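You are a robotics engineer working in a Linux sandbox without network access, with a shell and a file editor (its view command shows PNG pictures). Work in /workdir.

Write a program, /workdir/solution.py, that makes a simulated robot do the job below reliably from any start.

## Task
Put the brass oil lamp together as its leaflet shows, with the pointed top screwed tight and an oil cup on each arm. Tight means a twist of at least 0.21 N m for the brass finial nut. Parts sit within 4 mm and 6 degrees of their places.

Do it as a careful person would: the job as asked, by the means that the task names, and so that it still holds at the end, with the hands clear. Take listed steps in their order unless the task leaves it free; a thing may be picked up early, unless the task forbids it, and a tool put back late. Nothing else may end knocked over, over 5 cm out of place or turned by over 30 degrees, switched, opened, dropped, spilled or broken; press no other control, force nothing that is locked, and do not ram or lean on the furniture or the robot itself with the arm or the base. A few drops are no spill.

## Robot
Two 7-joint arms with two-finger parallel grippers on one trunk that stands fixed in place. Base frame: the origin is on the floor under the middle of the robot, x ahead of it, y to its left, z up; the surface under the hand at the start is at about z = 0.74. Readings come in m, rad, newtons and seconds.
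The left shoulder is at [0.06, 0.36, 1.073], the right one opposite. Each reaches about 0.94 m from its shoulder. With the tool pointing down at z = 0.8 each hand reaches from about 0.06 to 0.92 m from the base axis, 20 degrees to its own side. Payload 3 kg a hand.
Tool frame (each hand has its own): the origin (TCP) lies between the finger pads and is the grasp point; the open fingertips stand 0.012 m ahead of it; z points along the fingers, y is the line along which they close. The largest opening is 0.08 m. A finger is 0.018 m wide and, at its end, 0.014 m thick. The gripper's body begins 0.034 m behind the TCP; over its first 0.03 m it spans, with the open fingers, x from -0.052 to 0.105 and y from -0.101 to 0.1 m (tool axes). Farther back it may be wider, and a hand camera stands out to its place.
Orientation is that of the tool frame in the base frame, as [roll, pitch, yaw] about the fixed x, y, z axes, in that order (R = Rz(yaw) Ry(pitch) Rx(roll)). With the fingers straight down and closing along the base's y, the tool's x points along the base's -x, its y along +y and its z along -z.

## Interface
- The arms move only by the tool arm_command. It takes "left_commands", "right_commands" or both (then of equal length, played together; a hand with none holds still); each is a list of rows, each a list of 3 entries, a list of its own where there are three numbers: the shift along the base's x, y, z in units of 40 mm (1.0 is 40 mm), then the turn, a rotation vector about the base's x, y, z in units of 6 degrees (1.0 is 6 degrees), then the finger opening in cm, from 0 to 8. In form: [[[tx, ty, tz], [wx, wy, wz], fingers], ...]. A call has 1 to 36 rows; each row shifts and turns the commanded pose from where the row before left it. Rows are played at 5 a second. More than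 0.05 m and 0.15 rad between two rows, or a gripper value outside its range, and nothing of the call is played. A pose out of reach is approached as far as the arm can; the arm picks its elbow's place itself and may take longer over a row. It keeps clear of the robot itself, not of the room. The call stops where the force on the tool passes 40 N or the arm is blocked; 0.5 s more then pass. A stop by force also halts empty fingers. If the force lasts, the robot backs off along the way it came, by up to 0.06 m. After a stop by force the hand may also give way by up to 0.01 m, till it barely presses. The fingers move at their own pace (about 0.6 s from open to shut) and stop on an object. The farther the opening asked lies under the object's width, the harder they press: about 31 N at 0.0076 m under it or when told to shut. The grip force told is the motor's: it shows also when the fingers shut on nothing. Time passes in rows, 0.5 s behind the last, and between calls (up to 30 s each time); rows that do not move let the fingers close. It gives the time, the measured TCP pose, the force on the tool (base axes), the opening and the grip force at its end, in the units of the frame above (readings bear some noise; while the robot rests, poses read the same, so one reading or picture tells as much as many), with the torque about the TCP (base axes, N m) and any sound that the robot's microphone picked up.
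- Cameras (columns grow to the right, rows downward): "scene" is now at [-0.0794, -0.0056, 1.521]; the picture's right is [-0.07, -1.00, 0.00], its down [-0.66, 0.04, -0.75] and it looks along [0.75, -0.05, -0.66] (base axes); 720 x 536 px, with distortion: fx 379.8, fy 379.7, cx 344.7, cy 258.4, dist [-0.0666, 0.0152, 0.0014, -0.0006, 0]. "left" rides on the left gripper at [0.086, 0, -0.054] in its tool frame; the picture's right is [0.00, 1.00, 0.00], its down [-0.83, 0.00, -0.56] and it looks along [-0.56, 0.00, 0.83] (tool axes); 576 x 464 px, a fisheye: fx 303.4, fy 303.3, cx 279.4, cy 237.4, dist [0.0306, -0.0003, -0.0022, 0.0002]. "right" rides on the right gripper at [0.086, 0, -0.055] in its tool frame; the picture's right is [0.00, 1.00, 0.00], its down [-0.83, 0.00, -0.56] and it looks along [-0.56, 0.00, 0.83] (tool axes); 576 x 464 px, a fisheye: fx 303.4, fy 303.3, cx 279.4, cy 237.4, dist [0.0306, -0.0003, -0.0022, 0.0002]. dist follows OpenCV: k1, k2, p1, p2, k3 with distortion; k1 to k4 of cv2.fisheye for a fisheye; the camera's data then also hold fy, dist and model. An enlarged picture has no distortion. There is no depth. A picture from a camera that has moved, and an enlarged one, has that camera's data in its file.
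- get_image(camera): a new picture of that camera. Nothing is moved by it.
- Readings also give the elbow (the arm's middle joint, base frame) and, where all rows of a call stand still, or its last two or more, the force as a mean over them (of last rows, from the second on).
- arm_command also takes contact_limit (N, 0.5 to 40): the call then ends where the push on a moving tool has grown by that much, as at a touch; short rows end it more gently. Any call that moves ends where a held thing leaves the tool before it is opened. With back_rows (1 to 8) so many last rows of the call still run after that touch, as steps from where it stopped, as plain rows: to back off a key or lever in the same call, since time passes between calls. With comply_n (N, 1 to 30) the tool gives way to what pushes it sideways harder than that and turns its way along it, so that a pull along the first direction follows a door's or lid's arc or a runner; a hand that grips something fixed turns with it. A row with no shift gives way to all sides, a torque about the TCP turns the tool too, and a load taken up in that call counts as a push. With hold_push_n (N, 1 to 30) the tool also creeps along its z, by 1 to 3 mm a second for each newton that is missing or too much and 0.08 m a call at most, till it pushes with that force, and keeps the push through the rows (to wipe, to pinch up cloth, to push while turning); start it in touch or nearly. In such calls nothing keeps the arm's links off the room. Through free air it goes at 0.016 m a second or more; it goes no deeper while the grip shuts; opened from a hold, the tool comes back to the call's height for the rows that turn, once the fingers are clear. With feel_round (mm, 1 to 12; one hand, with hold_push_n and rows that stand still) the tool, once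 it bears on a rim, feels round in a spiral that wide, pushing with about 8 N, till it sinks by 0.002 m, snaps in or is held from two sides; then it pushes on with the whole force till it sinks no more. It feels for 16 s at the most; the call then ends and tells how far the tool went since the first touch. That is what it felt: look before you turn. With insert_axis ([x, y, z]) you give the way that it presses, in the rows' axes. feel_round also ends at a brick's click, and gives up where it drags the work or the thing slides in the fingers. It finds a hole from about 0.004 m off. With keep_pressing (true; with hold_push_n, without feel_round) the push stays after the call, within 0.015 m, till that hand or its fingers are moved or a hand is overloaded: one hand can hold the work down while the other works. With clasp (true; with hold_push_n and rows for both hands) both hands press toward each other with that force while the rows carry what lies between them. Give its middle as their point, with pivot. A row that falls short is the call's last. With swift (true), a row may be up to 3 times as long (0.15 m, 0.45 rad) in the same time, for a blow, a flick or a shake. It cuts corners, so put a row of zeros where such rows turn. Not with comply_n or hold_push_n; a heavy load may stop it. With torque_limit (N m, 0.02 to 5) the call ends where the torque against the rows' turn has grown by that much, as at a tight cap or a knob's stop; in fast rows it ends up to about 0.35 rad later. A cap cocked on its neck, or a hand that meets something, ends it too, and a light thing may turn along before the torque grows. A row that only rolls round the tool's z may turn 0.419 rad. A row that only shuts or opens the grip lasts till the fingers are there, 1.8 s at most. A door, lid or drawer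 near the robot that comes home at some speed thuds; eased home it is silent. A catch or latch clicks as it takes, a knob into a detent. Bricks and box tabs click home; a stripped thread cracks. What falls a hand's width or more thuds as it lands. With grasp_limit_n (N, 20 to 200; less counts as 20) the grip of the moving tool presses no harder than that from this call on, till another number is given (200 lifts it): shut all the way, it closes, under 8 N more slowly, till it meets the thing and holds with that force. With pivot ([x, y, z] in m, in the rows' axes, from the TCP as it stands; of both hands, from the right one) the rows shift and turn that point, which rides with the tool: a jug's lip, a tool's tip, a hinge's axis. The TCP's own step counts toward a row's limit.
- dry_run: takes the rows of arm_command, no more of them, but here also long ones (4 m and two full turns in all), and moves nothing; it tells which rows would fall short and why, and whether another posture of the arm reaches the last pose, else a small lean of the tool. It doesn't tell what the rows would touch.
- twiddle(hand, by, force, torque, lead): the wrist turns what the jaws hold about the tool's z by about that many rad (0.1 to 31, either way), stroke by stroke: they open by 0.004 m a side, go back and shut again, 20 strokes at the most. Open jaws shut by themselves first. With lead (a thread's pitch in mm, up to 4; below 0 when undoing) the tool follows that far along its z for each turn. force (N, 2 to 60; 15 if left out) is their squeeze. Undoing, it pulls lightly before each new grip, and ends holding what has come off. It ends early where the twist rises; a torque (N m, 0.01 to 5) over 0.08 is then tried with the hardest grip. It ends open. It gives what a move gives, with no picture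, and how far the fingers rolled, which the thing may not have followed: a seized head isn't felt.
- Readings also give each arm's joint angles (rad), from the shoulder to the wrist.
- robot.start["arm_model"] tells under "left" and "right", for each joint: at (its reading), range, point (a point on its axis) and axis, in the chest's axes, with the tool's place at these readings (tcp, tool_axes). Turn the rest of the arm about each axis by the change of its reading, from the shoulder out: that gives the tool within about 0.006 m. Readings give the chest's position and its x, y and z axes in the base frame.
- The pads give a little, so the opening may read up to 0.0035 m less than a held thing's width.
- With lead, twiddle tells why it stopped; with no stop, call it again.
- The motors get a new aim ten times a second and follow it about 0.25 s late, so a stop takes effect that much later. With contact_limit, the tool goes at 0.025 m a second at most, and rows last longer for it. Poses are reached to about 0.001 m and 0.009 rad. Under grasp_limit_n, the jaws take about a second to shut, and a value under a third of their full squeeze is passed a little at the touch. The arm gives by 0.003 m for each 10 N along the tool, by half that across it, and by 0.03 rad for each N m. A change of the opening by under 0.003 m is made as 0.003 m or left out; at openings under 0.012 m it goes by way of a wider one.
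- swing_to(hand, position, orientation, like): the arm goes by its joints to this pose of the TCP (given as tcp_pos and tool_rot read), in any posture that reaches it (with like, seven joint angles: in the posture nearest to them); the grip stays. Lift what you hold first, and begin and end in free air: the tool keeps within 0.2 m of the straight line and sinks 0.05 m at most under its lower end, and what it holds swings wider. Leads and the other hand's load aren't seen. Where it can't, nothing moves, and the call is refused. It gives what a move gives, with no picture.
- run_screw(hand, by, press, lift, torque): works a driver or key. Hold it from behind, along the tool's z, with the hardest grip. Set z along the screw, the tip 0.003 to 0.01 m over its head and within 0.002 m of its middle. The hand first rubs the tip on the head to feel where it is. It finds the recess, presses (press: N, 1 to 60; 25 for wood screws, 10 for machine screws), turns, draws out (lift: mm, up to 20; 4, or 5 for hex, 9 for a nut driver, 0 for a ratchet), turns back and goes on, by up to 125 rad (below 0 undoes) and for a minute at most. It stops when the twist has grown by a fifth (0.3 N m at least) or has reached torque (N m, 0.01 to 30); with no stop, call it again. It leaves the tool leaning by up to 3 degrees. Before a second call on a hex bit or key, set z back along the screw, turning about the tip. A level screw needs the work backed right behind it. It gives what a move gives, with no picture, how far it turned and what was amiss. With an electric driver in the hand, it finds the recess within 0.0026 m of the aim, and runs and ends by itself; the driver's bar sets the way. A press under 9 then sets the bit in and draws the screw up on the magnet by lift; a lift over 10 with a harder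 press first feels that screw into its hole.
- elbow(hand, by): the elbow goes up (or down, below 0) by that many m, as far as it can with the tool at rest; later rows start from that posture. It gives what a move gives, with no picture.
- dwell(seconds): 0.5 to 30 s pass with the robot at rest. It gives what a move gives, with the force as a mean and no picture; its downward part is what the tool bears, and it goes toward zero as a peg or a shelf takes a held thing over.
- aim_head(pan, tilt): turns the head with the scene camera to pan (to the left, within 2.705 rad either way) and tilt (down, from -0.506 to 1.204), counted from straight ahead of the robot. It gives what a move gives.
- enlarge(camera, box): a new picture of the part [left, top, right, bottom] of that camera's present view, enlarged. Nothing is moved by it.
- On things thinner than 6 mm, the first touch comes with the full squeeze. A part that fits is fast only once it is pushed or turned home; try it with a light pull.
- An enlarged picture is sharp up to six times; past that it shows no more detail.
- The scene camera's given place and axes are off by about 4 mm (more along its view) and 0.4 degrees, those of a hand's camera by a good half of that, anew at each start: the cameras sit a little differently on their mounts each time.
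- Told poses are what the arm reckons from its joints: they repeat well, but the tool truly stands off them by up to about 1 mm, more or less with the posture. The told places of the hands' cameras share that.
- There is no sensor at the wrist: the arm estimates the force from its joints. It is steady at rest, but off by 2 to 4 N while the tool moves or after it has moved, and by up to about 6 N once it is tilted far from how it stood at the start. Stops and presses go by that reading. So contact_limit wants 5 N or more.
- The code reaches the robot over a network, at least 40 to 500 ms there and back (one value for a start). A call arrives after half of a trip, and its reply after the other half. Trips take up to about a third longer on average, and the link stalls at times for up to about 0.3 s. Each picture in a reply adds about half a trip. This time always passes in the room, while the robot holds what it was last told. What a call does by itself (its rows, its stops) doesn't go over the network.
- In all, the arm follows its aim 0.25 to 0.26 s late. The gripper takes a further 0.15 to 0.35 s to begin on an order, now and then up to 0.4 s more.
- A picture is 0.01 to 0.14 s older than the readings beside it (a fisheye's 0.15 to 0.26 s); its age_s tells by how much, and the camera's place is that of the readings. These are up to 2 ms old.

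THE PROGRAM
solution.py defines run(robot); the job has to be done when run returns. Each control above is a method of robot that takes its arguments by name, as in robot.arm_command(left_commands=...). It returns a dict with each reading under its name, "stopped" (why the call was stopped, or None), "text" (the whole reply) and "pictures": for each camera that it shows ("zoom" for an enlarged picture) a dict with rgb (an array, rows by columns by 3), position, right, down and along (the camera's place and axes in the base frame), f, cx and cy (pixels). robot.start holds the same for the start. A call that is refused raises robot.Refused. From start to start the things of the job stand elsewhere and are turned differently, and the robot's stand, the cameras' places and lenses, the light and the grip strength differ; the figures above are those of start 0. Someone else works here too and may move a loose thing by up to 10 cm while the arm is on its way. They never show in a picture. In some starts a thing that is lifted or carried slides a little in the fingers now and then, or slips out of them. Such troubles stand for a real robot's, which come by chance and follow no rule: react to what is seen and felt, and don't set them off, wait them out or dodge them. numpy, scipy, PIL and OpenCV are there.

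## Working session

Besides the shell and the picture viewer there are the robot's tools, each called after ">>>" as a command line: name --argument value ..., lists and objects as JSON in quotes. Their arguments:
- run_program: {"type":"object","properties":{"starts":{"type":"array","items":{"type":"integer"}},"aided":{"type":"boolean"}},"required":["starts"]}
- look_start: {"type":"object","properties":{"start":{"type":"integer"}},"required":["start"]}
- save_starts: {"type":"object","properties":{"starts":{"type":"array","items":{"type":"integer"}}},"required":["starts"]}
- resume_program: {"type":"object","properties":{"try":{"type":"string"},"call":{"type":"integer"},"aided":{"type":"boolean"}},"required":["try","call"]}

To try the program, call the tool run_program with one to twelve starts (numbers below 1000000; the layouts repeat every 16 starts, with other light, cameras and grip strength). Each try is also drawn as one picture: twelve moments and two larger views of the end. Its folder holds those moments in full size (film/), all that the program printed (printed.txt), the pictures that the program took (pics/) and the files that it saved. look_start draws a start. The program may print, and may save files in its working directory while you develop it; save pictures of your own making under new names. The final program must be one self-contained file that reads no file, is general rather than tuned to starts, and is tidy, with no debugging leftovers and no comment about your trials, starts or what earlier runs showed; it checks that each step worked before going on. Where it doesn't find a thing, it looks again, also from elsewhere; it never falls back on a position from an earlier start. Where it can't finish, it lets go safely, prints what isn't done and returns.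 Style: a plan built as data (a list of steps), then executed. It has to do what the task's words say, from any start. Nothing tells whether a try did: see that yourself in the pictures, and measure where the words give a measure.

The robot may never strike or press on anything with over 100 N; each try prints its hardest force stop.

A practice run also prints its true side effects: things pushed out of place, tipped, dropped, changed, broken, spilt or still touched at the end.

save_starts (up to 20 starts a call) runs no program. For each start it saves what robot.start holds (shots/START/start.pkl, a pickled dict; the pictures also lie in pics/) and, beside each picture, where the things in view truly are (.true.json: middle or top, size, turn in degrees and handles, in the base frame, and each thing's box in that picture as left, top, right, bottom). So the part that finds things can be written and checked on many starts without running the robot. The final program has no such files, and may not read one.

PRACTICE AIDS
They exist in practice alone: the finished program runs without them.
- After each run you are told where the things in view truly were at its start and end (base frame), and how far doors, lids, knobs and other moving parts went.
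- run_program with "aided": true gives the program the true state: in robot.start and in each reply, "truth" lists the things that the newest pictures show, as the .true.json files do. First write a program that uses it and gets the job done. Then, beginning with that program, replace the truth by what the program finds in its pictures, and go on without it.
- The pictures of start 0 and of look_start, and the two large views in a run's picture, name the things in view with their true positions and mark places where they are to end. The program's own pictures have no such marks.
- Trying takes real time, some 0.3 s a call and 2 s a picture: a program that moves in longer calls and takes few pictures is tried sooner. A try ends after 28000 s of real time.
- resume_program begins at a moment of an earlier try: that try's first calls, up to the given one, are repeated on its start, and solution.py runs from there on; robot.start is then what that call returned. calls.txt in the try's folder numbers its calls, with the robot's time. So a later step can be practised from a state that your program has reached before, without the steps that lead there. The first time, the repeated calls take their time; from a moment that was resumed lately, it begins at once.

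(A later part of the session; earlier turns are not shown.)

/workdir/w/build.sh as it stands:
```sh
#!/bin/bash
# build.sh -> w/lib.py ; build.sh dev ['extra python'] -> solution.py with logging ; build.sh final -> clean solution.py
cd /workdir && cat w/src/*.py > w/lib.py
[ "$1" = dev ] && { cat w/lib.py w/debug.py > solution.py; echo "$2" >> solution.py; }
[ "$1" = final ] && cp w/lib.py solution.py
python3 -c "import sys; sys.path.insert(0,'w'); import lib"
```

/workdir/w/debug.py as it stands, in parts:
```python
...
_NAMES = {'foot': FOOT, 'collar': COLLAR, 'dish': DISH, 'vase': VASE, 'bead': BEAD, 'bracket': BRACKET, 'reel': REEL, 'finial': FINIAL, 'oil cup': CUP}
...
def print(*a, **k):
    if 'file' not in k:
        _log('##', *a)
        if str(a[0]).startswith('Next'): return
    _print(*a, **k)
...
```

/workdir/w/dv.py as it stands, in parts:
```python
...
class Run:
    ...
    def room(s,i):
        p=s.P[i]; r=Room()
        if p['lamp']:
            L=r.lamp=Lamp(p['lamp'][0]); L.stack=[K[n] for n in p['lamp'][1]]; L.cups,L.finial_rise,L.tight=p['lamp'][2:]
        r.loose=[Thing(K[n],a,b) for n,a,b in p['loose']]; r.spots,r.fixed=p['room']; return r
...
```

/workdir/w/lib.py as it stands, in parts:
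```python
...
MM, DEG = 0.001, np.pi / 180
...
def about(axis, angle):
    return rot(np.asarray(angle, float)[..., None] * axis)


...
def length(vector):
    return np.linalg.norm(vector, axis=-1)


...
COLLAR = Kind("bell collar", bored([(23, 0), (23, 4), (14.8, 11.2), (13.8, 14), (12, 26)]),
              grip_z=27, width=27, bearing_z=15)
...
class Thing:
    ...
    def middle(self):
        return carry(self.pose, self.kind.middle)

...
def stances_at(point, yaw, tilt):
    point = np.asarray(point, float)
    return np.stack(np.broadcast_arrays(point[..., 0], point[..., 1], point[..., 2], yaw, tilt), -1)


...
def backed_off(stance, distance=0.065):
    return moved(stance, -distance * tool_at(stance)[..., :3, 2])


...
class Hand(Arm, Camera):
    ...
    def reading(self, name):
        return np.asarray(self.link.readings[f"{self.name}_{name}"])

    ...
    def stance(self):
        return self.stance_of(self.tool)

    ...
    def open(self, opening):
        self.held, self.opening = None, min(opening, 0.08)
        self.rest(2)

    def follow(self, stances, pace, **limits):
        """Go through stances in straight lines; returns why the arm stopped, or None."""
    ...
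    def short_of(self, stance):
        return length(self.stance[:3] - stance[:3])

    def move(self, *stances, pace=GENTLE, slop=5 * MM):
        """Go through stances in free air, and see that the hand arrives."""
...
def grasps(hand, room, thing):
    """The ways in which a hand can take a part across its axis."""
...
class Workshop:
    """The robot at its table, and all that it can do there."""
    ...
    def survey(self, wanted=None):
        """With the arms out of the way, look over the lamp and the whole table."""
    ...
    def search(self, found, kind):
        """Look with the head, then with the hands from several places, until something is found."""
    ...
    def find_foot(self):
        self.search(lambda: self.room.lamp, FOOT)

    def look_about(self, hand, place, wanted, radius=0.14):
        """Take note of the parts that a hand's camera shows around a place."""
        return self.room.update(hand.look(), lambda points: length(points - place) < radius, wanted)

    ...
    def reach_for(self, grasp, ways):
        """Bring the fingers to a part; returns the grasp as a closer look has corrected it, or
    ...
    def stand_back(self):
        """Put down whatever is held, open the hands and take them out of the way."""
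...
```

```bash
cd /workdir/w && grep -c "did not get hold" ../runs/*/printed.txt | grep -v ":0" | tr '\n' ' '; echo; diff final_041.py final_047.py | grep -v '^---' | cut -c1-150 | sed -n 1,140p
```

```text
../runs/024_start107/printed.txt:1 ../runs/024_start4/printed.txt:1 ../runs/024_start5/printed.txt:1 ../runs/027_start203/printed.txt:1 ../runs/032_start405/printed.txt:1 ../runs/033_start5009/printed.txt:1 ../runs/041_start5022/printed.txt:1 ../runs/041_start5025/printed.txt:1 ../runs/041_start5042/printed.txt:1 ../runs/047_start5032/printed.txt:1 ../runs/047_start5039/printed.txt:1 ../runs/047_start5058/printed.txt:1 ../runs/048_start7027/printed.txt:1 
246a247,255
>     @property
>     def propped(self):
>         """Poses between those of its rests, in which a small part may lean on something."""
>         tilts = np.arange(24, 90 if self.reversible else 140, 26) * DEG
>         resting = np.arccos([rest[2, 2] for rest in self.rests])
>         turns = [about(Y, tilt) for tilt in tilts if np.abs(resting - tilt).min() > 12 * DEG]
>         return [frame([-(axes @ self.middle)[0], 0, -np.min(self.surface @ axes[2])], axes)
>                 for axes in turns if len(self.rests) > 1]
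> 
361a371,372
> RAIL_HEIGHT = 14 * MM
> LEAFLET_LEAN = 23 * DEG     # it leans back on its easel by at least this much
674c685
< def pick_out(view, masks, kind, spot, cover):
> def pick_out(view, masks, kind, rests, spot, cover):
680c691
<     for rest, rise in itertools.product(kind.rests, (0, 7 * MM, 14 * MM)):
>     for rest, rise in itertools.product(rests, (0, RAIL_HEIGHT / 2, RAIL_HEIGHT)):
727c738
<             thing = pick_out(view, masks, wanted, spot, cover) or thing
>             thing = pick_out(view, masks, wanted, wanted.rests, spot, cover) or thing
738,739c749,750
< def wall_behind(table):
<     """Points on the wall, which runs along the far long edge of a table given by its points."""
> def wall_foot(table):
>     """The nearest point of the wall, which runs along the far long edge of a table's points."""
743,745c754,755
<     steps = grid(np.arange(-2, 3, 0.025), np.arange(TABLE_Z, 1.45, 0.025))
<     points = np.c_[start + steps[:, :1] * unit(end - start), steps[:, 1]]
<     return points[length(points[:, :2]) < 1.2]
>     along = unit(end - start)
>     return np.r_[start - (start @ along) * along, 0]
760c770,775
<     # What is wooden lies flat; what is pale is taken to be as tall as the picture allows.
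>     foot = wall_foot(view.ground(TABLE_Z)[top])
>     wall = foot + (grid(np.arange(-1, 1, 0.025), np.arange(TABLE_Z, 1.45, 0.025))
>                    @ [np.cross(Z, unit(foot)), Z])
> 
>     # What is wooden lies flat. What is pale leans toward the wall, askew to either side, and is
>     # taken to be as tall as the picture allows.
762,764c777,780
<     columns = spots + np.arange(0, 0.3, 0.02)[:, None, None] * Z
<     tall = np.logical_and.accumulate(covers(masks["table"] < 0.5, columns))
<     tall &= covers(other & top & (masks["warm"] < 0.5), spots[None])
>     slopes = Z + np.tan(LEAFLET_LEAN) * spun(unit(foot), np.tile([-22, 22], 8) * DEG)
>     columns = spots + np.linspace(0, 0.285, 16)[:, None, None] * slopes[:, None]
>     tall = np.logical_and.accumulate(covers(masks["table"] < 0.5, columns).reshape(8, -1))
>     tall = tall.reshape(16, -1) & covers(other & top & (masks["warm"] < 0.5), spots[None])
767,768c783,784
<             np.vstack([spots[taken & ~inner] + 14 * MM * Z, columns[tall & ~inner],
<                        wall_behind(view.ground(TABLE_Z)[top])]))
>             np.vstack([spots[taken & ~inner] + Z * RAIL_HEIGHT, columns[tall & ~inner],
>                        wall[length(wall[:, :2]) < 1.2]]))
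931a948
> LONGEST_TURN = 0.145                                                # radians a row
1028,1030c1045,1049
<         rows = [[(shift / 0.04).tolist(), (turn / (6 * DEG)).tolist(), float(100 * self.opening)]
<                 for shift, turn in zip(shifts, turns)]
<         stopped = None
>         rows, stopped = [], None
>         for shift, turn in zip(shifts, turns):
>             parts = 1 + int(length(turn) / LONGEST_TURN)
>             rows += parts * [[(shift / parts / 0.04).tolist(), (turn / parts / (6 * DEG)).tolist(),
>                               float(100 * self.opening)]]
1223a1243
> 
1238,1240c1258,1260
<         self.settled = self.tight = False
<         self.goal = self.place      # where it is to be drawn to
<         self.finial_rise = THREAD_LENGTH
>         self.goal = self.place              # where it is to be drawn to
>         self.stand = np.full(3, np.inf)     # where it has been stood for the bracket
>         self.finial_rise, self.tight = THREAD_LENGTH, False
1249a1270,1277
>     @property
>     def armed(self):
>         return BRACKET in self.stack
> 
>     @property
>     def settled(self):
>         return length(self.place - self.stand) < 0.025
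> 
1263d1290
<         armed = BRACKET in self.stack
1267c1294,1295
<                             (5, 5, 0, 0, 0, 8 * armed)) for yaw in yaws), key=lambda match: match[1])
>                             (5, 5, 0, 0, 0, 8 * self.armed)) for yaw in yaws),
>                        key=lambda match: match[1])
1273c1301
<             yaws = range(0, 360 if 0 < len(self.cups) < 5 else 72, 12) if armed else [0]
>             yaws = range(0, 360 if 0 < len(self.cups) < 5 else 72, 12) if self.armed else [0]
1358c1386,1387
<                     again = pick_out(view, masks, wanted, old.middle, cover) or again
>                     rests = wanted.rests + wanted.propped
>                     again = pick_out(view, masks, wanted, rests, old.middle, cover) or again
1360a1390,1391
>                 elif view.shows(view.project(old.middle)):
>                     old.support /= 2
1395a1427
> RUN_UP = 12 * MM            # how far from the lamp's foot the fingers are set down to push it
1425c1457
< def rated(hand, room, thing, stances, opening, extra=0, halo=4 * MM):
> def rated(hand, room, thing, stances, opening, extra=0, halo=4 * MM, floor=0):
1427,1428c1459,1462
<     What seems to stand within a halo round the part is taken for the part or its shadow."""
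<     obstacles = room.obstacles(thing, keep=lambda points: thing.shape.distance(points) > halo)
>     What seems to stand within a halo round the part is taken for the part or its shadow, and
>     what lies below a floor does not count."""
>     obstacles = room.obstacles(thing, keep=lambda points: (thing.shape.distance(points) > halo)
>                                & (points[:, 2] > floor))
1455c1489,1496
<     return rated(hand, room, thing, stances_at(point, yaws, tilts), width + SPARE_OPENING)
>     stances, opening = stances_at(point, yaws, tilts), width + SPARE_OPENING
>     options = rated(hand, room, thing, stances, opening)
>     if options or thing.shape.distance(room.fixed).min(initial=1) > 0.03:
>         return options
>     # Beside the rail, the fingertips stay just above it.
>     floor = TABLE_Z + RAIL_HEIGHT + 1.5 * MM
>     heights = np.maximum(stances[..., 2], floor + 9 * MM * (np.cos(tilts) + np.abs(np.sin(tilts))))
>     return rated(hand, room, thing, at_height(stances, heights), opening, extra=4, floor=floor)
1562c1603,1604
<     """Side stances in which a hand can draw the lamp over the table, and their costs."""
>     """The stances in which a hand can slide the lamp over the table, and their costs: it is drawn
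>     by its waist or, once the bracket is in the way of that, pushed by its foot."""
1563a1606,1609
>     if room.lamp.armed:
>         tilts = np.array([-40, -28, -16, 16, 24, 32]) * DEG
>         stances = stances_at(room.lamp.place - (FOOT.radius + RUN_UP) * unit(shift) + Z * 16 * MM,
>                              np.arctan2(shift[1], shift[0]) + np.pi * (tilts < 0), tilts)
1587c1633
<     attitude = np.where(lean < 30 * DEG, lean / (4 * DEG),
>     attitude = np.where(lean < (50 if held.kind is COLLAR else 30) * DEG, lean / (4 * DEG),
1601a1648
> FARTHEST_STAND = 0.755  # from a shoulder; beyond it, the lamp's far sockets are hard to reach
1704a1752
>             room.mishaps.append(grasp.stance)
1768c1816
<         costs = hand.cost(tracks, obstacles, hand.gap + SPARE_OPENING, load)
>         costs = hand.cost(moved(grasp.stance, shifts), obstacles, hand.gap + SPARE_OPENING, load)
```

```bash
cd /workdir/w && ls ../runs/048_start7027/film; for r in ../runs/*/log.txt; do grep -H -B7 "did not get hold" $r | head -8 | cut -c9-230; done | head -70
```

```text
00_0s.png
01_29s.png
02_70s.png
03_110s.png
04_186s.png
05_240s.png
06_361s.png
07_411s.png
08_527s.png
09_614s.png
10_784s.png
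11_894s.png
024_start107/log.txt- 134.3 c44 p10 PICK drip dish left (0.9193 0.1585 0.7590 y-13 t34.0) cost 10.8
024_start107/log.txt- 141.1 c45 p10   move r (0.3601 -0.5607 1.0802 y-30 t-0.1) off [ 0.1 -0.7  0.2] F [-0.3  1.7  1.2] gap 0.0653 q [-0.5 -0.6 -0.1  2.6 -0.   1.1 -0. ]
024_start107/log.txt- 147.1 c46 p10   move l (0.8837 0.1668 0.8131 y-13 t33.9) off [-0.2  0.1  0.2] F [-0.8  0.8  1.5] gap 0.0749 q [ 0.1  1.1  0.2  1.2 -0.4  0.2  0.2]
024_start107/log.txt- 147.1 c47 p11   found drip dish [0.932 0.155] 0.65
024_start107/log.txt- 151.1 c48 p11   move l (0.8918 0.1650 0.7999 y-13 t34.0) off [ 0.5  0.  -0.5] F [-1.3  0.3  2.4] gap 0.0749
024_start107/log.txt- 154.2 c49 p11   move l (0.9185 0.1581 0.7634 y-14 t34.1) off [-0.1 -0.5  4.4] F [-2.7  1.7  5.2] gap 0.0749
024_start107/log.txt- 156.3 c50 p11   shut 0.0 27.2 [-2.3 -0.3  1.4]
024_start107/log.txt: 156.3 c50 p11 ## Setback: the fingers did not get hold of the drip dish.
024_start4/log.txt-  11.8 c9 p2 PICK bell collar left (0.7277 0.0512 0.7670 y315 t36.0) cost 0.0
024_start4/log.txt-  34.0 c10 p2   move l (0.7000 0.0783 0.8187 y-45 t36.0) off [-0.7  0.  -0.9] F [-0.8  0.7  0.5] gap 0.0471 q [-0.1  0.8  0.5  2.  -0.  -0.1 -0.6]
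024_start4/log.txt-  34.0 c11 p3   found bell collar [0.732 0.054] 0.79
024_start4/log.txt-  39.6 c12 p3   move l (0.7127 0.0737 0.8079 y-45 t36.0) off [0.3 0.  0.4] F [-1.1  0.9  0.6] gap 0.0471
024_start4/log.txt-  42.8 c13 p3   move l (0.7329 0.0532 0.7672 y-45 t36.1) off [-0.4  0.3  0.2] F [-0.1  1.2  0.3] gap 0.0471
024_start4/log.txt-  44.3 c14 p3    stopped: stopped in row 3 (left hand): the held thing left the tool; the commanded pose is now the measured one
024_start4/log.txt-  44.3 c14 p3   shut 0.0 19.6 [0.3 0.4 1.3]
024_start4/log.txt:  44.3 c14 p3 ## Setback: the fingers did not get hold of the bell collar.
024_start5/log.txt-  11.9 c9 p2 ## Next: put the bell collar on the rod.
024_start5/log.txt-  11.9 c9 p2 PICK bell collar left (0.7924 0.3750 0.7670 y345 t32.0) cost 0.0
024_start5/log.txt-  33.0 c10 p2   move l (0.7595 0.3843 0.8213 y-15 t32.0) off [ 0.4  0.4 -0.9] F [ 1.  -2.3 -0.2] gap 0.0472 q [-0.4  0.7  0.3  2.   0.1 -0.  -0.5]
024_start5/log.txt-  33.0 c11 p3   found drip dish [0.835 0.22 ] 0.54; bell collar [0.789 0.376] 0.73; ball bead [0.686 0.288] 0.74
024_start5/log.txt-  37.8 c12 p3   move l (0.7662 0.3825 0.8095 y-15 t31.9) off [-0.1  0.   0.1] F [-0.4  0.   1.5] gap 0.0472
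024_start5/log.txt-  41.0 c13 p3   move l (0.7913 0.3749 0.7678 y-15 t32.0) off [-0.6 -0.8  0.8] F [-1.   0.9  2.4] gap 0.0472
024_start5/log.txt-  42.8 c14 p3   shut 0.0 20.8 [-1.1  0.8  2.4]
024_start5/log.txt:  42.8 c14 p3 ## Setback: the fingers did not get hold of the bell collar.
027_start203/log.txt-1245.3 c429 p108 ## Next: put oil cup 5 on its arm.
027_start203/log.txt-1245.3 c429 p108 PICK oil cup left (0.5497 0.0039 0.7635 y345 t0.0) cost 0.2
027_start203/log.txt-1257.3 c431 p108   move l (0.5497 0.0035 0.8293 y-15 t0.0) off [-0.  -0.4  0.8] F [ 0.7 -1.5  0.5] gap 0.0619 q [ 0.4  0.5  0.2  2.  -0.2  0.6  0.5]
027_start203/log.txt-1257.3 c432 p109   found oil cup [0.55  0.003] 0.74
027_start203/log.txt-1260.9 c433 p109   move l (0.5497 0.0030 0.8127 y-15 t0.0) off [ 0.1 -0.2 -0.4] F [-0.6 -1.4  1. ] gap 0.0619
027_start203/log.txt-1264.1 c434 p109   move l (0.5495 0.0036 0.7641 y-15 t0.0) off [-0.1  0.4  1. ] F [-0.4 -1.9  0.5] gap 0.0619
027_start203/log.txt-1266.1 c435 p109   shut 0.0 34.4 [-0.4 -1.8  0.7]
027_start203/log.txt:1266.1 c435 p109 ## Setback: the fingers did not get hold of the oil cup.
032_start405/log.txt- 259.0 c115 p28    TXT left hand out of reach, approached as far as the arm can: row 1
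032_start405/log.txt- 264.7 c116 p28    SWING_TO left  [-0.5 -0.6 -0.1  2.6 -0.   1.1 -0. ]
032_start405/log.txt- 270.4 c117 p28   move r (0.7443 -0.2758 0.8248 y45 t16.0) off [0.  0.8 0.3] F [-0.5 -1.3 -1. ] gap 0.0451 q [-0.1  0.7  0.2  1.8  0.1  0.4 -0.8]
032_start405/log.txt- 270.4 c118 p29   found bracket [ 0.758 -0.269] 0.70
032_start405/log.txt- 273.1 c119 p29   move r (0.7481 -0.2798 0.8106 y45 t16.0) off [ 0.1 -0.7  0.5] F [ 1.  -1.   1.3] gap 0.0451
032_start405/log.txt- 276.3 c120 p29   move r (0.7578 -0.2688 0.7614 y45 t16.0) off [-0.   0.7 -0.6] F [ 0.7 -1.1  0.6] gap 0.0451
032_start405/log.txt- 277.9 c121 p29   shut 0.0 31.3 [ 1.8 -1.1 -0.5]
032_start405/log.txt: 277.9 c121 p29 ## Setback: the fingers did not get hold of the bracket.
```

```bash
cd /workdir/w && for r in 024_start4 024_start5 027_start203; do grep -A14 "did not get hold" ../runs/$r/log.txt | grep -E "found|PICK|TXT" | cut -c1-330; echo; done; python3 - <<'E'
import glob,re
for f in sorted(glob.glob('/workdir/runs/*/log.txt')):
    if f.split('/')[-2]<'021': continue
    L=open(f).read().split('\n')
    for i,l in enumerate(L):
        if 'PICK bell collar' in l:
            o=[f.split('/')[-2],re.search(r'y-?\d+ t[-\d.]+',l).group()]
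            for m in L[i+1:i+22]:
                if 'PICK' in m: break
                if ' shut ' in m: o.append('gap '+' '.join(m.split('shut')[1].split()[:2]))
                if ' load ' in m: o.append(re.sub(' +',' ',m.split('padin')[1].split('ERR')[0])); break
                if 'Setback' in m: o.append(m[-40:]); break
            if len(o)>2: print(*o)
            break
E
```

```text
  54.3 c21 p6   found drip dish [0.864 0.104] 0.73; oil cup [ 0.609 -0.171] 0.66; oil cup [0.584 0.09 ] 0.68; vase stem [0.776 0.263] 0.69; bell collar [0.713 0.066] 0.72; finial(z-0.3 az174) [0.708 0.231] 0.76; reel stem [0.562 0.283] 0.77; ball bead [ 0.568 -0.039] 0.80
  54.3 c22 p7   found oil cup [ 0.555 -0.451] 0.70; oil cup [ 0.708 -0.459] 0.72; oil cup [ 0.538 -0.193] 0.71; oil cup [ 0.609 -0.171] 0.65; bracket [ 0.754 -0.31 ] 0.83; bell collar [0.713 0.067] 0.73; ball bead [ 0.568 -0.039] 0.80; drip dish [0.864 0.104] 0.76; oil cup [0.584 0.091] 0.66
  54.3 c22 p7 PICK bell collar left (0.7139 0.0652 0.7670 y315 t36.0) cost 0.1
  74.6 c24 p8   found bell collar [0.717 0.069] 0.80; drip dish [0.873 0.107] 0.61; oil cup [0.588 0.094] 0.61

  52.1 c21 p6   found drip dish [0.836 0.216] 0.74; oil cup [ 0.54  -0.042] 0.72; oil cup [0.727 0.118] 0.73; bell collar [0.753 0.432] 0.74; vase stem [0.604 0.028] 0.82; reel stem [0.586 0.296] 0.81; ball bead [0.687 0.289] 0.81; finial(z-0.3 az-80) [0.562 0.227] 0.70; bracket [ 0.754 -0.267] 0.91
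  52.1 c22 p7   found oil cup [ 0.551 -0.213] 0.77; oil cup [ 0.651 -0.477] 0.77; oil cup [ 0.54  -0.042] 0.72; oil cup [ 0.771 -0.458] 0.75; vase stem [0.604 0.028] 0.83; bracket [ 0.754 -0.267] 0.84; oil cup [0.727 0.119] 0.81
  52.1 c22 p7 PICK bell collar left (0.7554 0.4320 0.7670 y0 t32.0) cost 0.0
  71.7 c24 p8   found bell collar [0.751 0.432] 0.72

1275.9 c443 p112   found 
1275.9 c444 p113   found oil cup(z0.7 az119) [ 0.596 -0.087] 0.52

024_start10 y330 t32.0 gap 0.0248 36.2  [ 2.1 -1.4 28.4] uptilt 33.7 
024_start104 y345 t32.0 gap 0.0245 34.8  [ 1.6 -0.1 28.3] uptilt 33.7 
024_start105 y330 t32.0 gap 0.0251 22.0  [ 1. -0.5 27. ] uptilt 34.2 
024_start107 y45 t32.0 gap 0.0248 34.8  [ 1.8 1.6 29.2] uptilt 33.7 
024_start110 y330 t32.0 gap 0.0247 33.5  [ 1.8 -1.2 28.3] uptilt 33.7 
024_start13 y45 t32.0 gap 0.025 28.8  [ 2.3 2.3 28.1] uptilt 32.2 
024_start15 y0 t32.0 gap 0.0264 39.6  [ 0. 0.1 28. ] uptilt 34.2 
024_start3 y300 t32.0 gap 0.0248 24.0  [ 1.7 -1.8 27.3] uptilt 33.2 
024_start4 y315 t36.0 gap 0.0 19.6 ers did not get hold of the bell collar.
024_start5 y345 t32.0 gap 0.0 20.8 ers did not get hold of the bell collar.
026_start10 y330 t32.0 gap 0.0245 35.9  [ 0.3 -0.3 27.9] uptilt 34.0 
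026_start105 y330 t32.0 gap 0.0251 22.1  [ 1.1 -0.3 27.2] uptilt 34.6 
026_start200 y345 t32.0 gap 0.0243 41.0  [ 1.3 -0.4 28.3] uptilt 34.0 
026_start201 y330 t32.0 gap 0.0241 28.7  [ 1.4 -1.3 29.1] uptilt 34.6 
026_start203 y45 t32.0 gap 0.0248 43.7  [ 2.1 2. 28.4] uptilt 33.5 
026_start6 y315 t32.0 gap 0.0245 38.4  [ 1.8 -1.4 25.8] uptilt 32.8 
027_start10 y330 t32.0 gap 0.0245 36.1  [ 2.5 -1.6 28. ] uptilt 32.2 
027_start105 y330 t32.0 gap 0.0253 22.0  [ 1.6 -1.2 26.7] uptilt 34.6 
027_start200 y345 t32.0 gap 0.0242 40.4  [ 1.6 -1. 29.3] uptilt 34.5 
027_start203 y45 t32.0 gap 0.0259 44.2  [ 2.6 2.3 27.1] uptilt 34.0 
027_start206 y330 t32.0 gap 0.0246 26.4  [ 1.6 -0.5 27.8] uptilt 31.9 
028_start304 y0 t32.0 gap 0.0246 32.6  [ 1.8 -0.5 27.1] uptilt 34.6 
028_start305 y60 t36.0 gap 0.0244 35.1  [ 1.3 2.3 27.9] uptilt 35.7 
028_start306 y165 t36.0 gap 0.0244 41.9  [-2.2 1. 28.1] uptilt 36.0 
028_start308 y315 t36.0 gap 0.025 21.4  [ 2. -1.7 28.8] uptilt 36.2 
028_start311 y345 t32.0 gap 0.0248 31.1  [ 1.2 -0.4 28.1] uptilt 33.8 
028_start313 y330 t32.0 gap 0.0248 28.8  [ 3. -2.2 27.1] uptilt 32.0 
028_start315 y45 t32.0 gap 0.0241 25.4  [ 2.2 2.1 29.5] uptilt 33.9 
028_start316 y60 t32.0 gap 0.0245 26.4  [ 0.9 1.9 27.9] uptilt 33.0 
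028_start317 y270 t32.0 gap 0.0254 20.8  [ 0.3 -3.8 28.5] uptilt 33.9 
028_start319 y0 t32.0 gap 0.0266 34.9  [ 2.3 0.1 27.5] uptilt 32.3 
032_start305 y60 t36.0 gap 0.0238 35.1  [ 1.5 1.9 29.5] uptilt 36.3 
032_start308 y30 t32.0 gap 0.0241 20.8  [ 0.6 0.4 29.6] uptilt 33.2 
032_start316 y60 t32.0 gap 0.0247 26.0  [ 1.6 3.5 26.9] uptilt 32.2 
032_start405 y0 t32.0 gap 0.0242 40.4  [ 0.2 -0.1 28.8] uptilt 33.3 
032_start406 y315 t32.0 gap 0.0239 34.0  [ 0.1 0.1 28.5] uptilt 34.0 
032_start408 y345 t32.0 gap 0.0238 39.4  [ 2.1 -0.7 29.2] uptilt 33.3 
032_start410 y330 t32.0 gap 0.0244 43.4  [ 2.2 -1.6 27.7] uptilt 32.9 
032_start414 y330 t32.0 gap 0.0248 20.9  [ 2.4 -1.7 28.2] uptilt 32.0 
034_start5010 y60 t24.0 gap 0.0241 39.7  [ 2.9 3.7 26.4] uptilt 24.0 
036_start5009 y60 t36.0 gap 0.0262 36.4  [ 0.5 0.3 27. ] uptilt 36.6 
036_start5010 y60 t24.0 gap 0.0241 39.8  [ 2.5 3.7 27.2] uptilt 24.1 
036_start5015 y345 t32.0 gap 0.0239 29.3  [-0.5 0.2 29.6] uptilt 33.9 
036_start5017 y0 t24.0 gap 0.0248 28.1  [ 4.5 0.5 26.6] uptilt 23.9 
037_start12 y60 t32.0 gap 0.0243 32.0  bell collar slipped out of the fingers.
038_start12 y60 t32.0 gap 0.0243 32.0  [ 1.2 1.8 27.7] uptilt 33.5 
045_start5042 y300 t24.0 gap 0.0254 35.4  [ 2.5 -5.3 27.7] uptilt 24.5 
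045_start6 y315 t32.0 gap 0.0245 38.3  [ 1.7 -1.2 27. ] uptilt 32.2 
046_start15 y0 t32.0 gap 0.026 38.9  [-0.3 -0.2 29. ] uptilt 34.0 
046_start5020 y60 t32.0 gap 0.0241 34.0  [ 1.3 2.3 27.6] uptilt 33.6 
046_start9 y330 t32.0 gap 0.0244 27.8  [ 1.7 -1.1 28. ] uptilt 33.8 
```

```bash
cd /workdir/w && grep -h "did not get hold" ../runs/033_start5009/printed.txt ../runs/041_start50{22,25,42}/printed.txt; cat > gtest.py <<'E'

def _true(link, kind, near):
    T = [t for t in link.readings.get('truth', []) if any(k in t['name'] and v is kind for k, v in _NAMES.items())]
    if not T: return None
    t = min(T, key=lambda t: length(t['centre'] - near)); return [*t['centre'], t['tilt'], t['yaw']]
def _close(h, kind, mode):
    def rows(*o): return {h.name + '_commands': [[[0, 0, 0], [0, 0, 0], 100 * max(x, 0)] for x in o]}
    if mode == 'A': r = h.link('arm_command', **rows(0, 0, 0))
    elif mode == 'B': r = h.link('arm_command', **rows(kind.width + .003, kind.width - .0005, kind.width - .004, 0, 0))
    else:
        h.link('arm_command', grasp_limit_n=20, **rows(0, 0)); r = h.link('arm_command', grasp_limit_n=200, **rows(0, 0))
    h.opening = 0.0
    return r['stopped']
def run(robot):
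    import json
    shop = Workshop(robot); shop.find_foot(); room = shop.room; rng = np.random.default_rng(); out = open('g.txt', 'w'); n = Counter()
    for kind, visits, cycles in PLAN_G:
        for visit in range(visits):
            try:
                things = sorted([t for t in room.loose if t.kind is kind and t.upright], key=lambda t: t.middle[1])
                if not things: break
                thing = things[visit * len(things) // visits]
                options = [g for h in shop.hands for g in grasps(h, room, thing) if (abs(g.stance[4] - 32 * DEG) < DEG if kind is COLLAR else abs(g.stance[4]) < 25 * DEG)]
                if not options: continue
                chosen = min(options, key=lambda g: g.cost + rng.random() + 3 * g.hand.short_of(g.stance))
                g = shop.reach_for(chosen, grasps)
                if not g: continue
                h = g.hand; centre = g.thing.middle
                for c in range(cycles):
                    off = np.array([rng.uniform(-4, 4), rng.uniform(-2.5, 2.5), rng.uniform(-2.5, 2.5)]) * MM * (c + visit > 0); dy = rng.uniform(-12, 12) * DEG * (c > 0)
                    mode = 'A' if c + visit == 0 else str(rng.choice(list(MODES)))
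                    p = centre + about(Z, dy) @ (g.stance[:3] - g.thing.middle) + about(Z, g.stance[3] + dy) @ off
                    h.follow([stances_at(p, g.stance[3] + dy, g.stance[4])], .02)
                    before = _true(h.link, kind, centre); st = h.stance; t0 = h.link.readings['time_s']
                    stop = _close(h, kind, mode); gap, force = h.gap, float(h.reading('grip_force')); mid = _true(h.link, kind, centre); dt = h.link.readings['time_s'] - t0
                    h.open(g.opening)
                    after = _true(h.link, kind, centre)
                    centre = centre + about(Z, g.stance[3] + dy) @ (off * Y)
                    print(json.dumps(dict(kind=kind.name, v=visit, c=c, mode=mode, off=list(off), st=list(st), before=before, mid=mid, after=after, gap=gap, force=force, stop=stop, dt=dt)), file=out, flush=True)
                    n[kind.name, mode, gap > .01] += 1
                    if gap < .01 or (after and (after[3] > 10 or length(after[:2] - centre[:2]) > .005)): break
                h.move(backed_off(g.stance)); f = shop.look_about(h, centre, None)
            except Setback as e:
                with suppress(Setback): shop.stand_back(); shop.survey()
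    print(sorted(n.items()))
E
./build.sh dev "$(cat gtest.py)
PLAN_G=((COLLAR,2,5),(CUP,3,5)); MODES='ABC'"
```

```text
Setback: the fingers did not get hold of the bracket.
Setback: the fingers did not get hold of the reel stem.
Setback: the fingers did not get hold of the bell collar.
Setback: the fingers did not get hold of the oil cup.
```

>>> run_program --starts '[7027]' --aided true

```text
start 7027: the program ran to its end; ended at 245 s after 114 calls; force stops 0; side effects: none; picture: runs/050_start7027/film.png
truly, at the start (base frame, m): brass lamp foot middle [0.794, -0.062, 0.859], turned -174.0 degrees; brass bell collar middle [0.551, -0.005, 0.753], turned 16.0 degrees; brass drip dish middle [0.782, 0.113, 0.753], turned 60.0 degrees; brass vase stem middle [0.653, 0.259, 0.765], turned -46.0 degrees; copper ball bead middle [0.786, 0.25, 0.753], turned -13.0 degrees; five-armed brass bracket middle [0.845, -0.272, 0.752], turned 101.0 degrees; copper reel stem middle [0.622, 0.117, 0.756], turned 163.0 degrees; brass oil cup middle [0.556, -0.111, 0.755], turned -98.0 degrees; brass oil cup middle [0.669, -0.462, 0.755], turned 86.0 degrees; brass oil cup middle [0.631, 0.014, 0.755], turned 28.0 degrees; brass oil cup middle [0.553, -0.386, 0.755], turned -87.0 degrees; brass oil cup middle [0.548, -0.18, 0.755], turned 60.0 degrees; brass finial nut middle [0.654, 0.186, 0.752], turned 176.0 degrees; drilled cup rail middle [0.62, -0.231, 0.747], turned -90.0 degrees
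truly, at the end (base frame, m): brass lamp foot middle [0.794, -0.062, 0.859], turned -174.0 degrees; brass bell collar middle [0.525, 0.014, 0.753], turned 44.0 degrees; brass drip dish middle [0.782, 0.113, 0.753], turned 60.0 degrees; brass vase stem middle [0.653, 0.259, 0.765], turned -46.0 degrees; copper ball bead middle [0.786, 0.25, 0.753], turned -13.0 degrees; five-armed brass bracket middle [0.845, -0.272, 0.752], turned 101.0 degrees; copper reel stem middle [0.622, 0.117, 0.756], turned 163.0 degrees; brass oil cup middle [0.557, -0.11, 0.755], turned -97.0 degrees; brass oil cup middle [0.67, -0.464, 0.755], turned 79.0 degrees; brass oil cup middle [0.631, 0.014, 0.755], turned 28.0 degrees; brass oil cup middle [0.552, -0.384, 0.755], turned -91.0 degrees; brass oil cup middle [0.548, -0.18, 0.755], turned 60.0 degrees; brass finial nut middle [0.654, 0.186, 0.752], turned 176.0 degrees; drilled cup rail middle [0.62, -0.231, 0.747], turned -90.0 degrees
[(('bell collar', 'A', False), 1), (('bell collar', 'B', True), 2), (('bell collar', 'C', True), 3), (('oil cup', 'A', True), 6), (('oil cup', 'B', True), 5), (('oil cup', 'C', True), 4)]
```

```bash
cd /workdir/w; cat > ga.py <<'E'
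import sys,glob,json,numpy as np
def rows(pat):
    R=[]
    for f in sorted(glob.glob(f'/workdir/runs/{pat}/g.txt')):
        for l in open(f):
            r=json.loads(l); r['run']=f.split('/')[-2]
            if not r['before'] or not r['after']: continue
            y=r['st'][3]; A=np.array([[np.cos(y),np.sin(y),0],[-np.sin(y),np.cos(y),0],[0,0,1]])
            r['rel']=A@(np.array(r['st'][:3])-[*r['before'][:2],.74])*1000
            r['mv']=A@(np.array(r['mid'][:3])-r['before'][:3])*1000; r['mv2']=A@(np.array(r['after'][:3])-r['before'][:3])*1000
            r['ry']=(np.degrees(y)-r['before'][4]); R.append(r)
    return R
def show(r): print(r['run'][-5:],r['kind'][-3:],r['v'],r['c'],r['mode'],'t%.0f'%np.degrees(r['st'][4]),'rel',r['rel'].round(1),'ry%.0f'%(r['ry']%45),'mv',r['mv'].round(1),r['mv2'].round(1),'tt',r['mid'][3],r['after'][3],'gap %.1f F%.0f dt%.1f'%(r['gap']*1e3,r['force'],r['dt']),'STOP'*bool(r['stop']))
if __name__=='__main__':
    np.set_printoptions(suppress=True)
    for r in rows(sys.argv[1]): show(r)
E
python3 ga.py '050_*'
```

```text
t7027 lar 0 0 A t32 rel [ 2.8 -0.8 27.4] ry44 mv [-32.1   5.7   0. ] [-32.1   5.7   0. ] tt 0 0 gap 0.0 F32 dt1.6 
t7027 lar 1 0 C t32 rel [ 4.  -0.8 27.5] ry27 mv [ 0.9 -0.5  0. ] [ 0.9 -0.5  0. ] tt 0 0 gap 24.4 F41 dt3.9 
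t7027 lar 1 1 C t32 rel [ 1.8 -1.6 25.1] ry31 mv [-1.1 -1.7  0. ] [-1.1 -1.7  0. ] tt 0 0 gap 24.9 F41 dt4.6 
t7027 lar 1 2 B t32 rel [-1.  -0.4 25.6] ry18 mv [0. 0. 0.] [0. 0. 0.] tt 1 0 gap 24.9 F41 dt2.0 
t7027 lar 1 3 C t32 rel [ 0.9 -1.7 24.5] ry21 mv [ 1.3 -1.8  0. ] [ 1.3 -1.8  0. ] tt 0 0 gap 24.9 F41 dt3.5 
t7027 lar 1 4 B t32 rel [-0.4  1.7 27.8] ry11 mv [-0.6  1.3  0. ] [-0.3  2.2  0. ] tt 1 0 gap 24.1 F41 dt2.2 
t7027 cup 0 0 A t-16 rel [-0.3  0.3 29.4] ry4 mv [0. 0. 0.] [0. 0. 0.] tt 0 0 gap 40.3 F42 dt1.8 
t7027 cup 0 1 B t-16 rel [-0.2 -1.8 29.5] ry39 mv [ 0.2 -1.4  0. ] [-0.6 -0.8  0. ] tt 2 1 gap 40.6 F42 dt2.0 
t7027 cup 0 2 B t-16 rel [-0.5 -2.2 31.2] ry40 mv [ 0.3 -1.4  0. ] [ 0.5 -2.8  0. ] tt 1 0 gap 40.0 F41 dt2.0 
t7027 cup 0 3 C t-16 rel [-2.4  3.1 29.1] ry20 mv [-0.3  2.2  0. ] [0.2 1.4 0. ] tt 5 0 gap 41.2 F41 dt3.7 
t7027 cup 0 4 B t-16 rel [-3.5  0.1 27.6] ry6 mv [0. 0. 0.] [0. 0. 0.] tt 1 0 gap 40.6 F41 dt2.1 
t7027 cup 1 0 B t-8 rel [ 1.5  1.9 29.2] ry42 mv [-0.   1.4  0. ] [-0.   1.4  0. ] tt 2 1 gap 40.0 F41 dt2.0 
t7027 cup 1 1 C t-7 rel [ 0.5 -0.5 30.5] ry37 mv [0. 0. 0.] [0. 0. 0.] tt 0 0 gap 40.6 F40 dt4.6 
t7027 cup 1 2 C t-8 rel [ 3.6  2.1 30.7] ry41 mv [-0.1  1.4  0. ] [-0.1  1.4  0. ] tt 2 1 gap 40.3 F41 dt4.0 
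t7027 cup 1 3 C t-8 rel [ 1.7 -2.  29.6] ry5 mv [-0.1 -1.4  0. ] [-0.1 -1.4  0. ] tt 1 0 gap 40.3 F40 dt3.4 
t7027 cup 1 4 A t-8 rel [-3.5  1.5 28.7] ry44 mv [-0.   1.4  0. ] [0.7 0.7 0. ] tt 2 1 gap 40.0 F42 dt1.8 
t7027 cup 2 0 A t-24 rel [-0.7 -2.  29.1] ry23 mv [ 0.4 -2.2  0. ] [0. 0. 0.] tt 3 2 gap 40.6 F42 dt1.7 
t7027 cup 2 1 A t-24 rel [ 2.1 -0.2 30.7] ry33 mv [0. 0. 0.] [0. 0. 0.] tt 0 0 gap 40.9 F42 dt1.9 
t7027 cup 2 2 B t-24 rel [-3.5 -0.7 30.7] ry29 mv [ 0.5 -1.3  0. ] [0. 0. 0.] tt 0 0 gap 41.2 F42 dt2.1 
t7027 cup 2 3 A t-24 rel [-0.3 -0.7 27.5] ry21 mv [ 0.7 -1.2  0. ] [ 0.7 -1.2  0. ] tt 0 0 gap 40.6 F42 dt1.7 
t7027 cup 2 4 A t-24 rel [-1.8  1.  29.5] ry28 mv [-0.6  1.3  0. ] [0.4 0.9 0. ] tt 0 0 gap 40.9 F42 dt2.1 
```

```bash
cd /workdir/w && sed -i 's/rng.uniform(-12, 12)/rng.uniform(-20, 20)/; s/centre = centre + about(Z, g.stance\[3\] + dy) @ (off \* Y)/centre = np.r_[after[:2], centre[2]] if after else centre/; s/length(after\[:2\] - centre\[:2\]) > .005/length(after[:2] - g.thing.middle[:2]) > .012/' gtest.py && ./build.sh dev "$(cat gtest.py)
PLAN_G=((COLLAR,6,12),(CUP,5,10)); MODES='AABC'"
```

```text
(no output)
```

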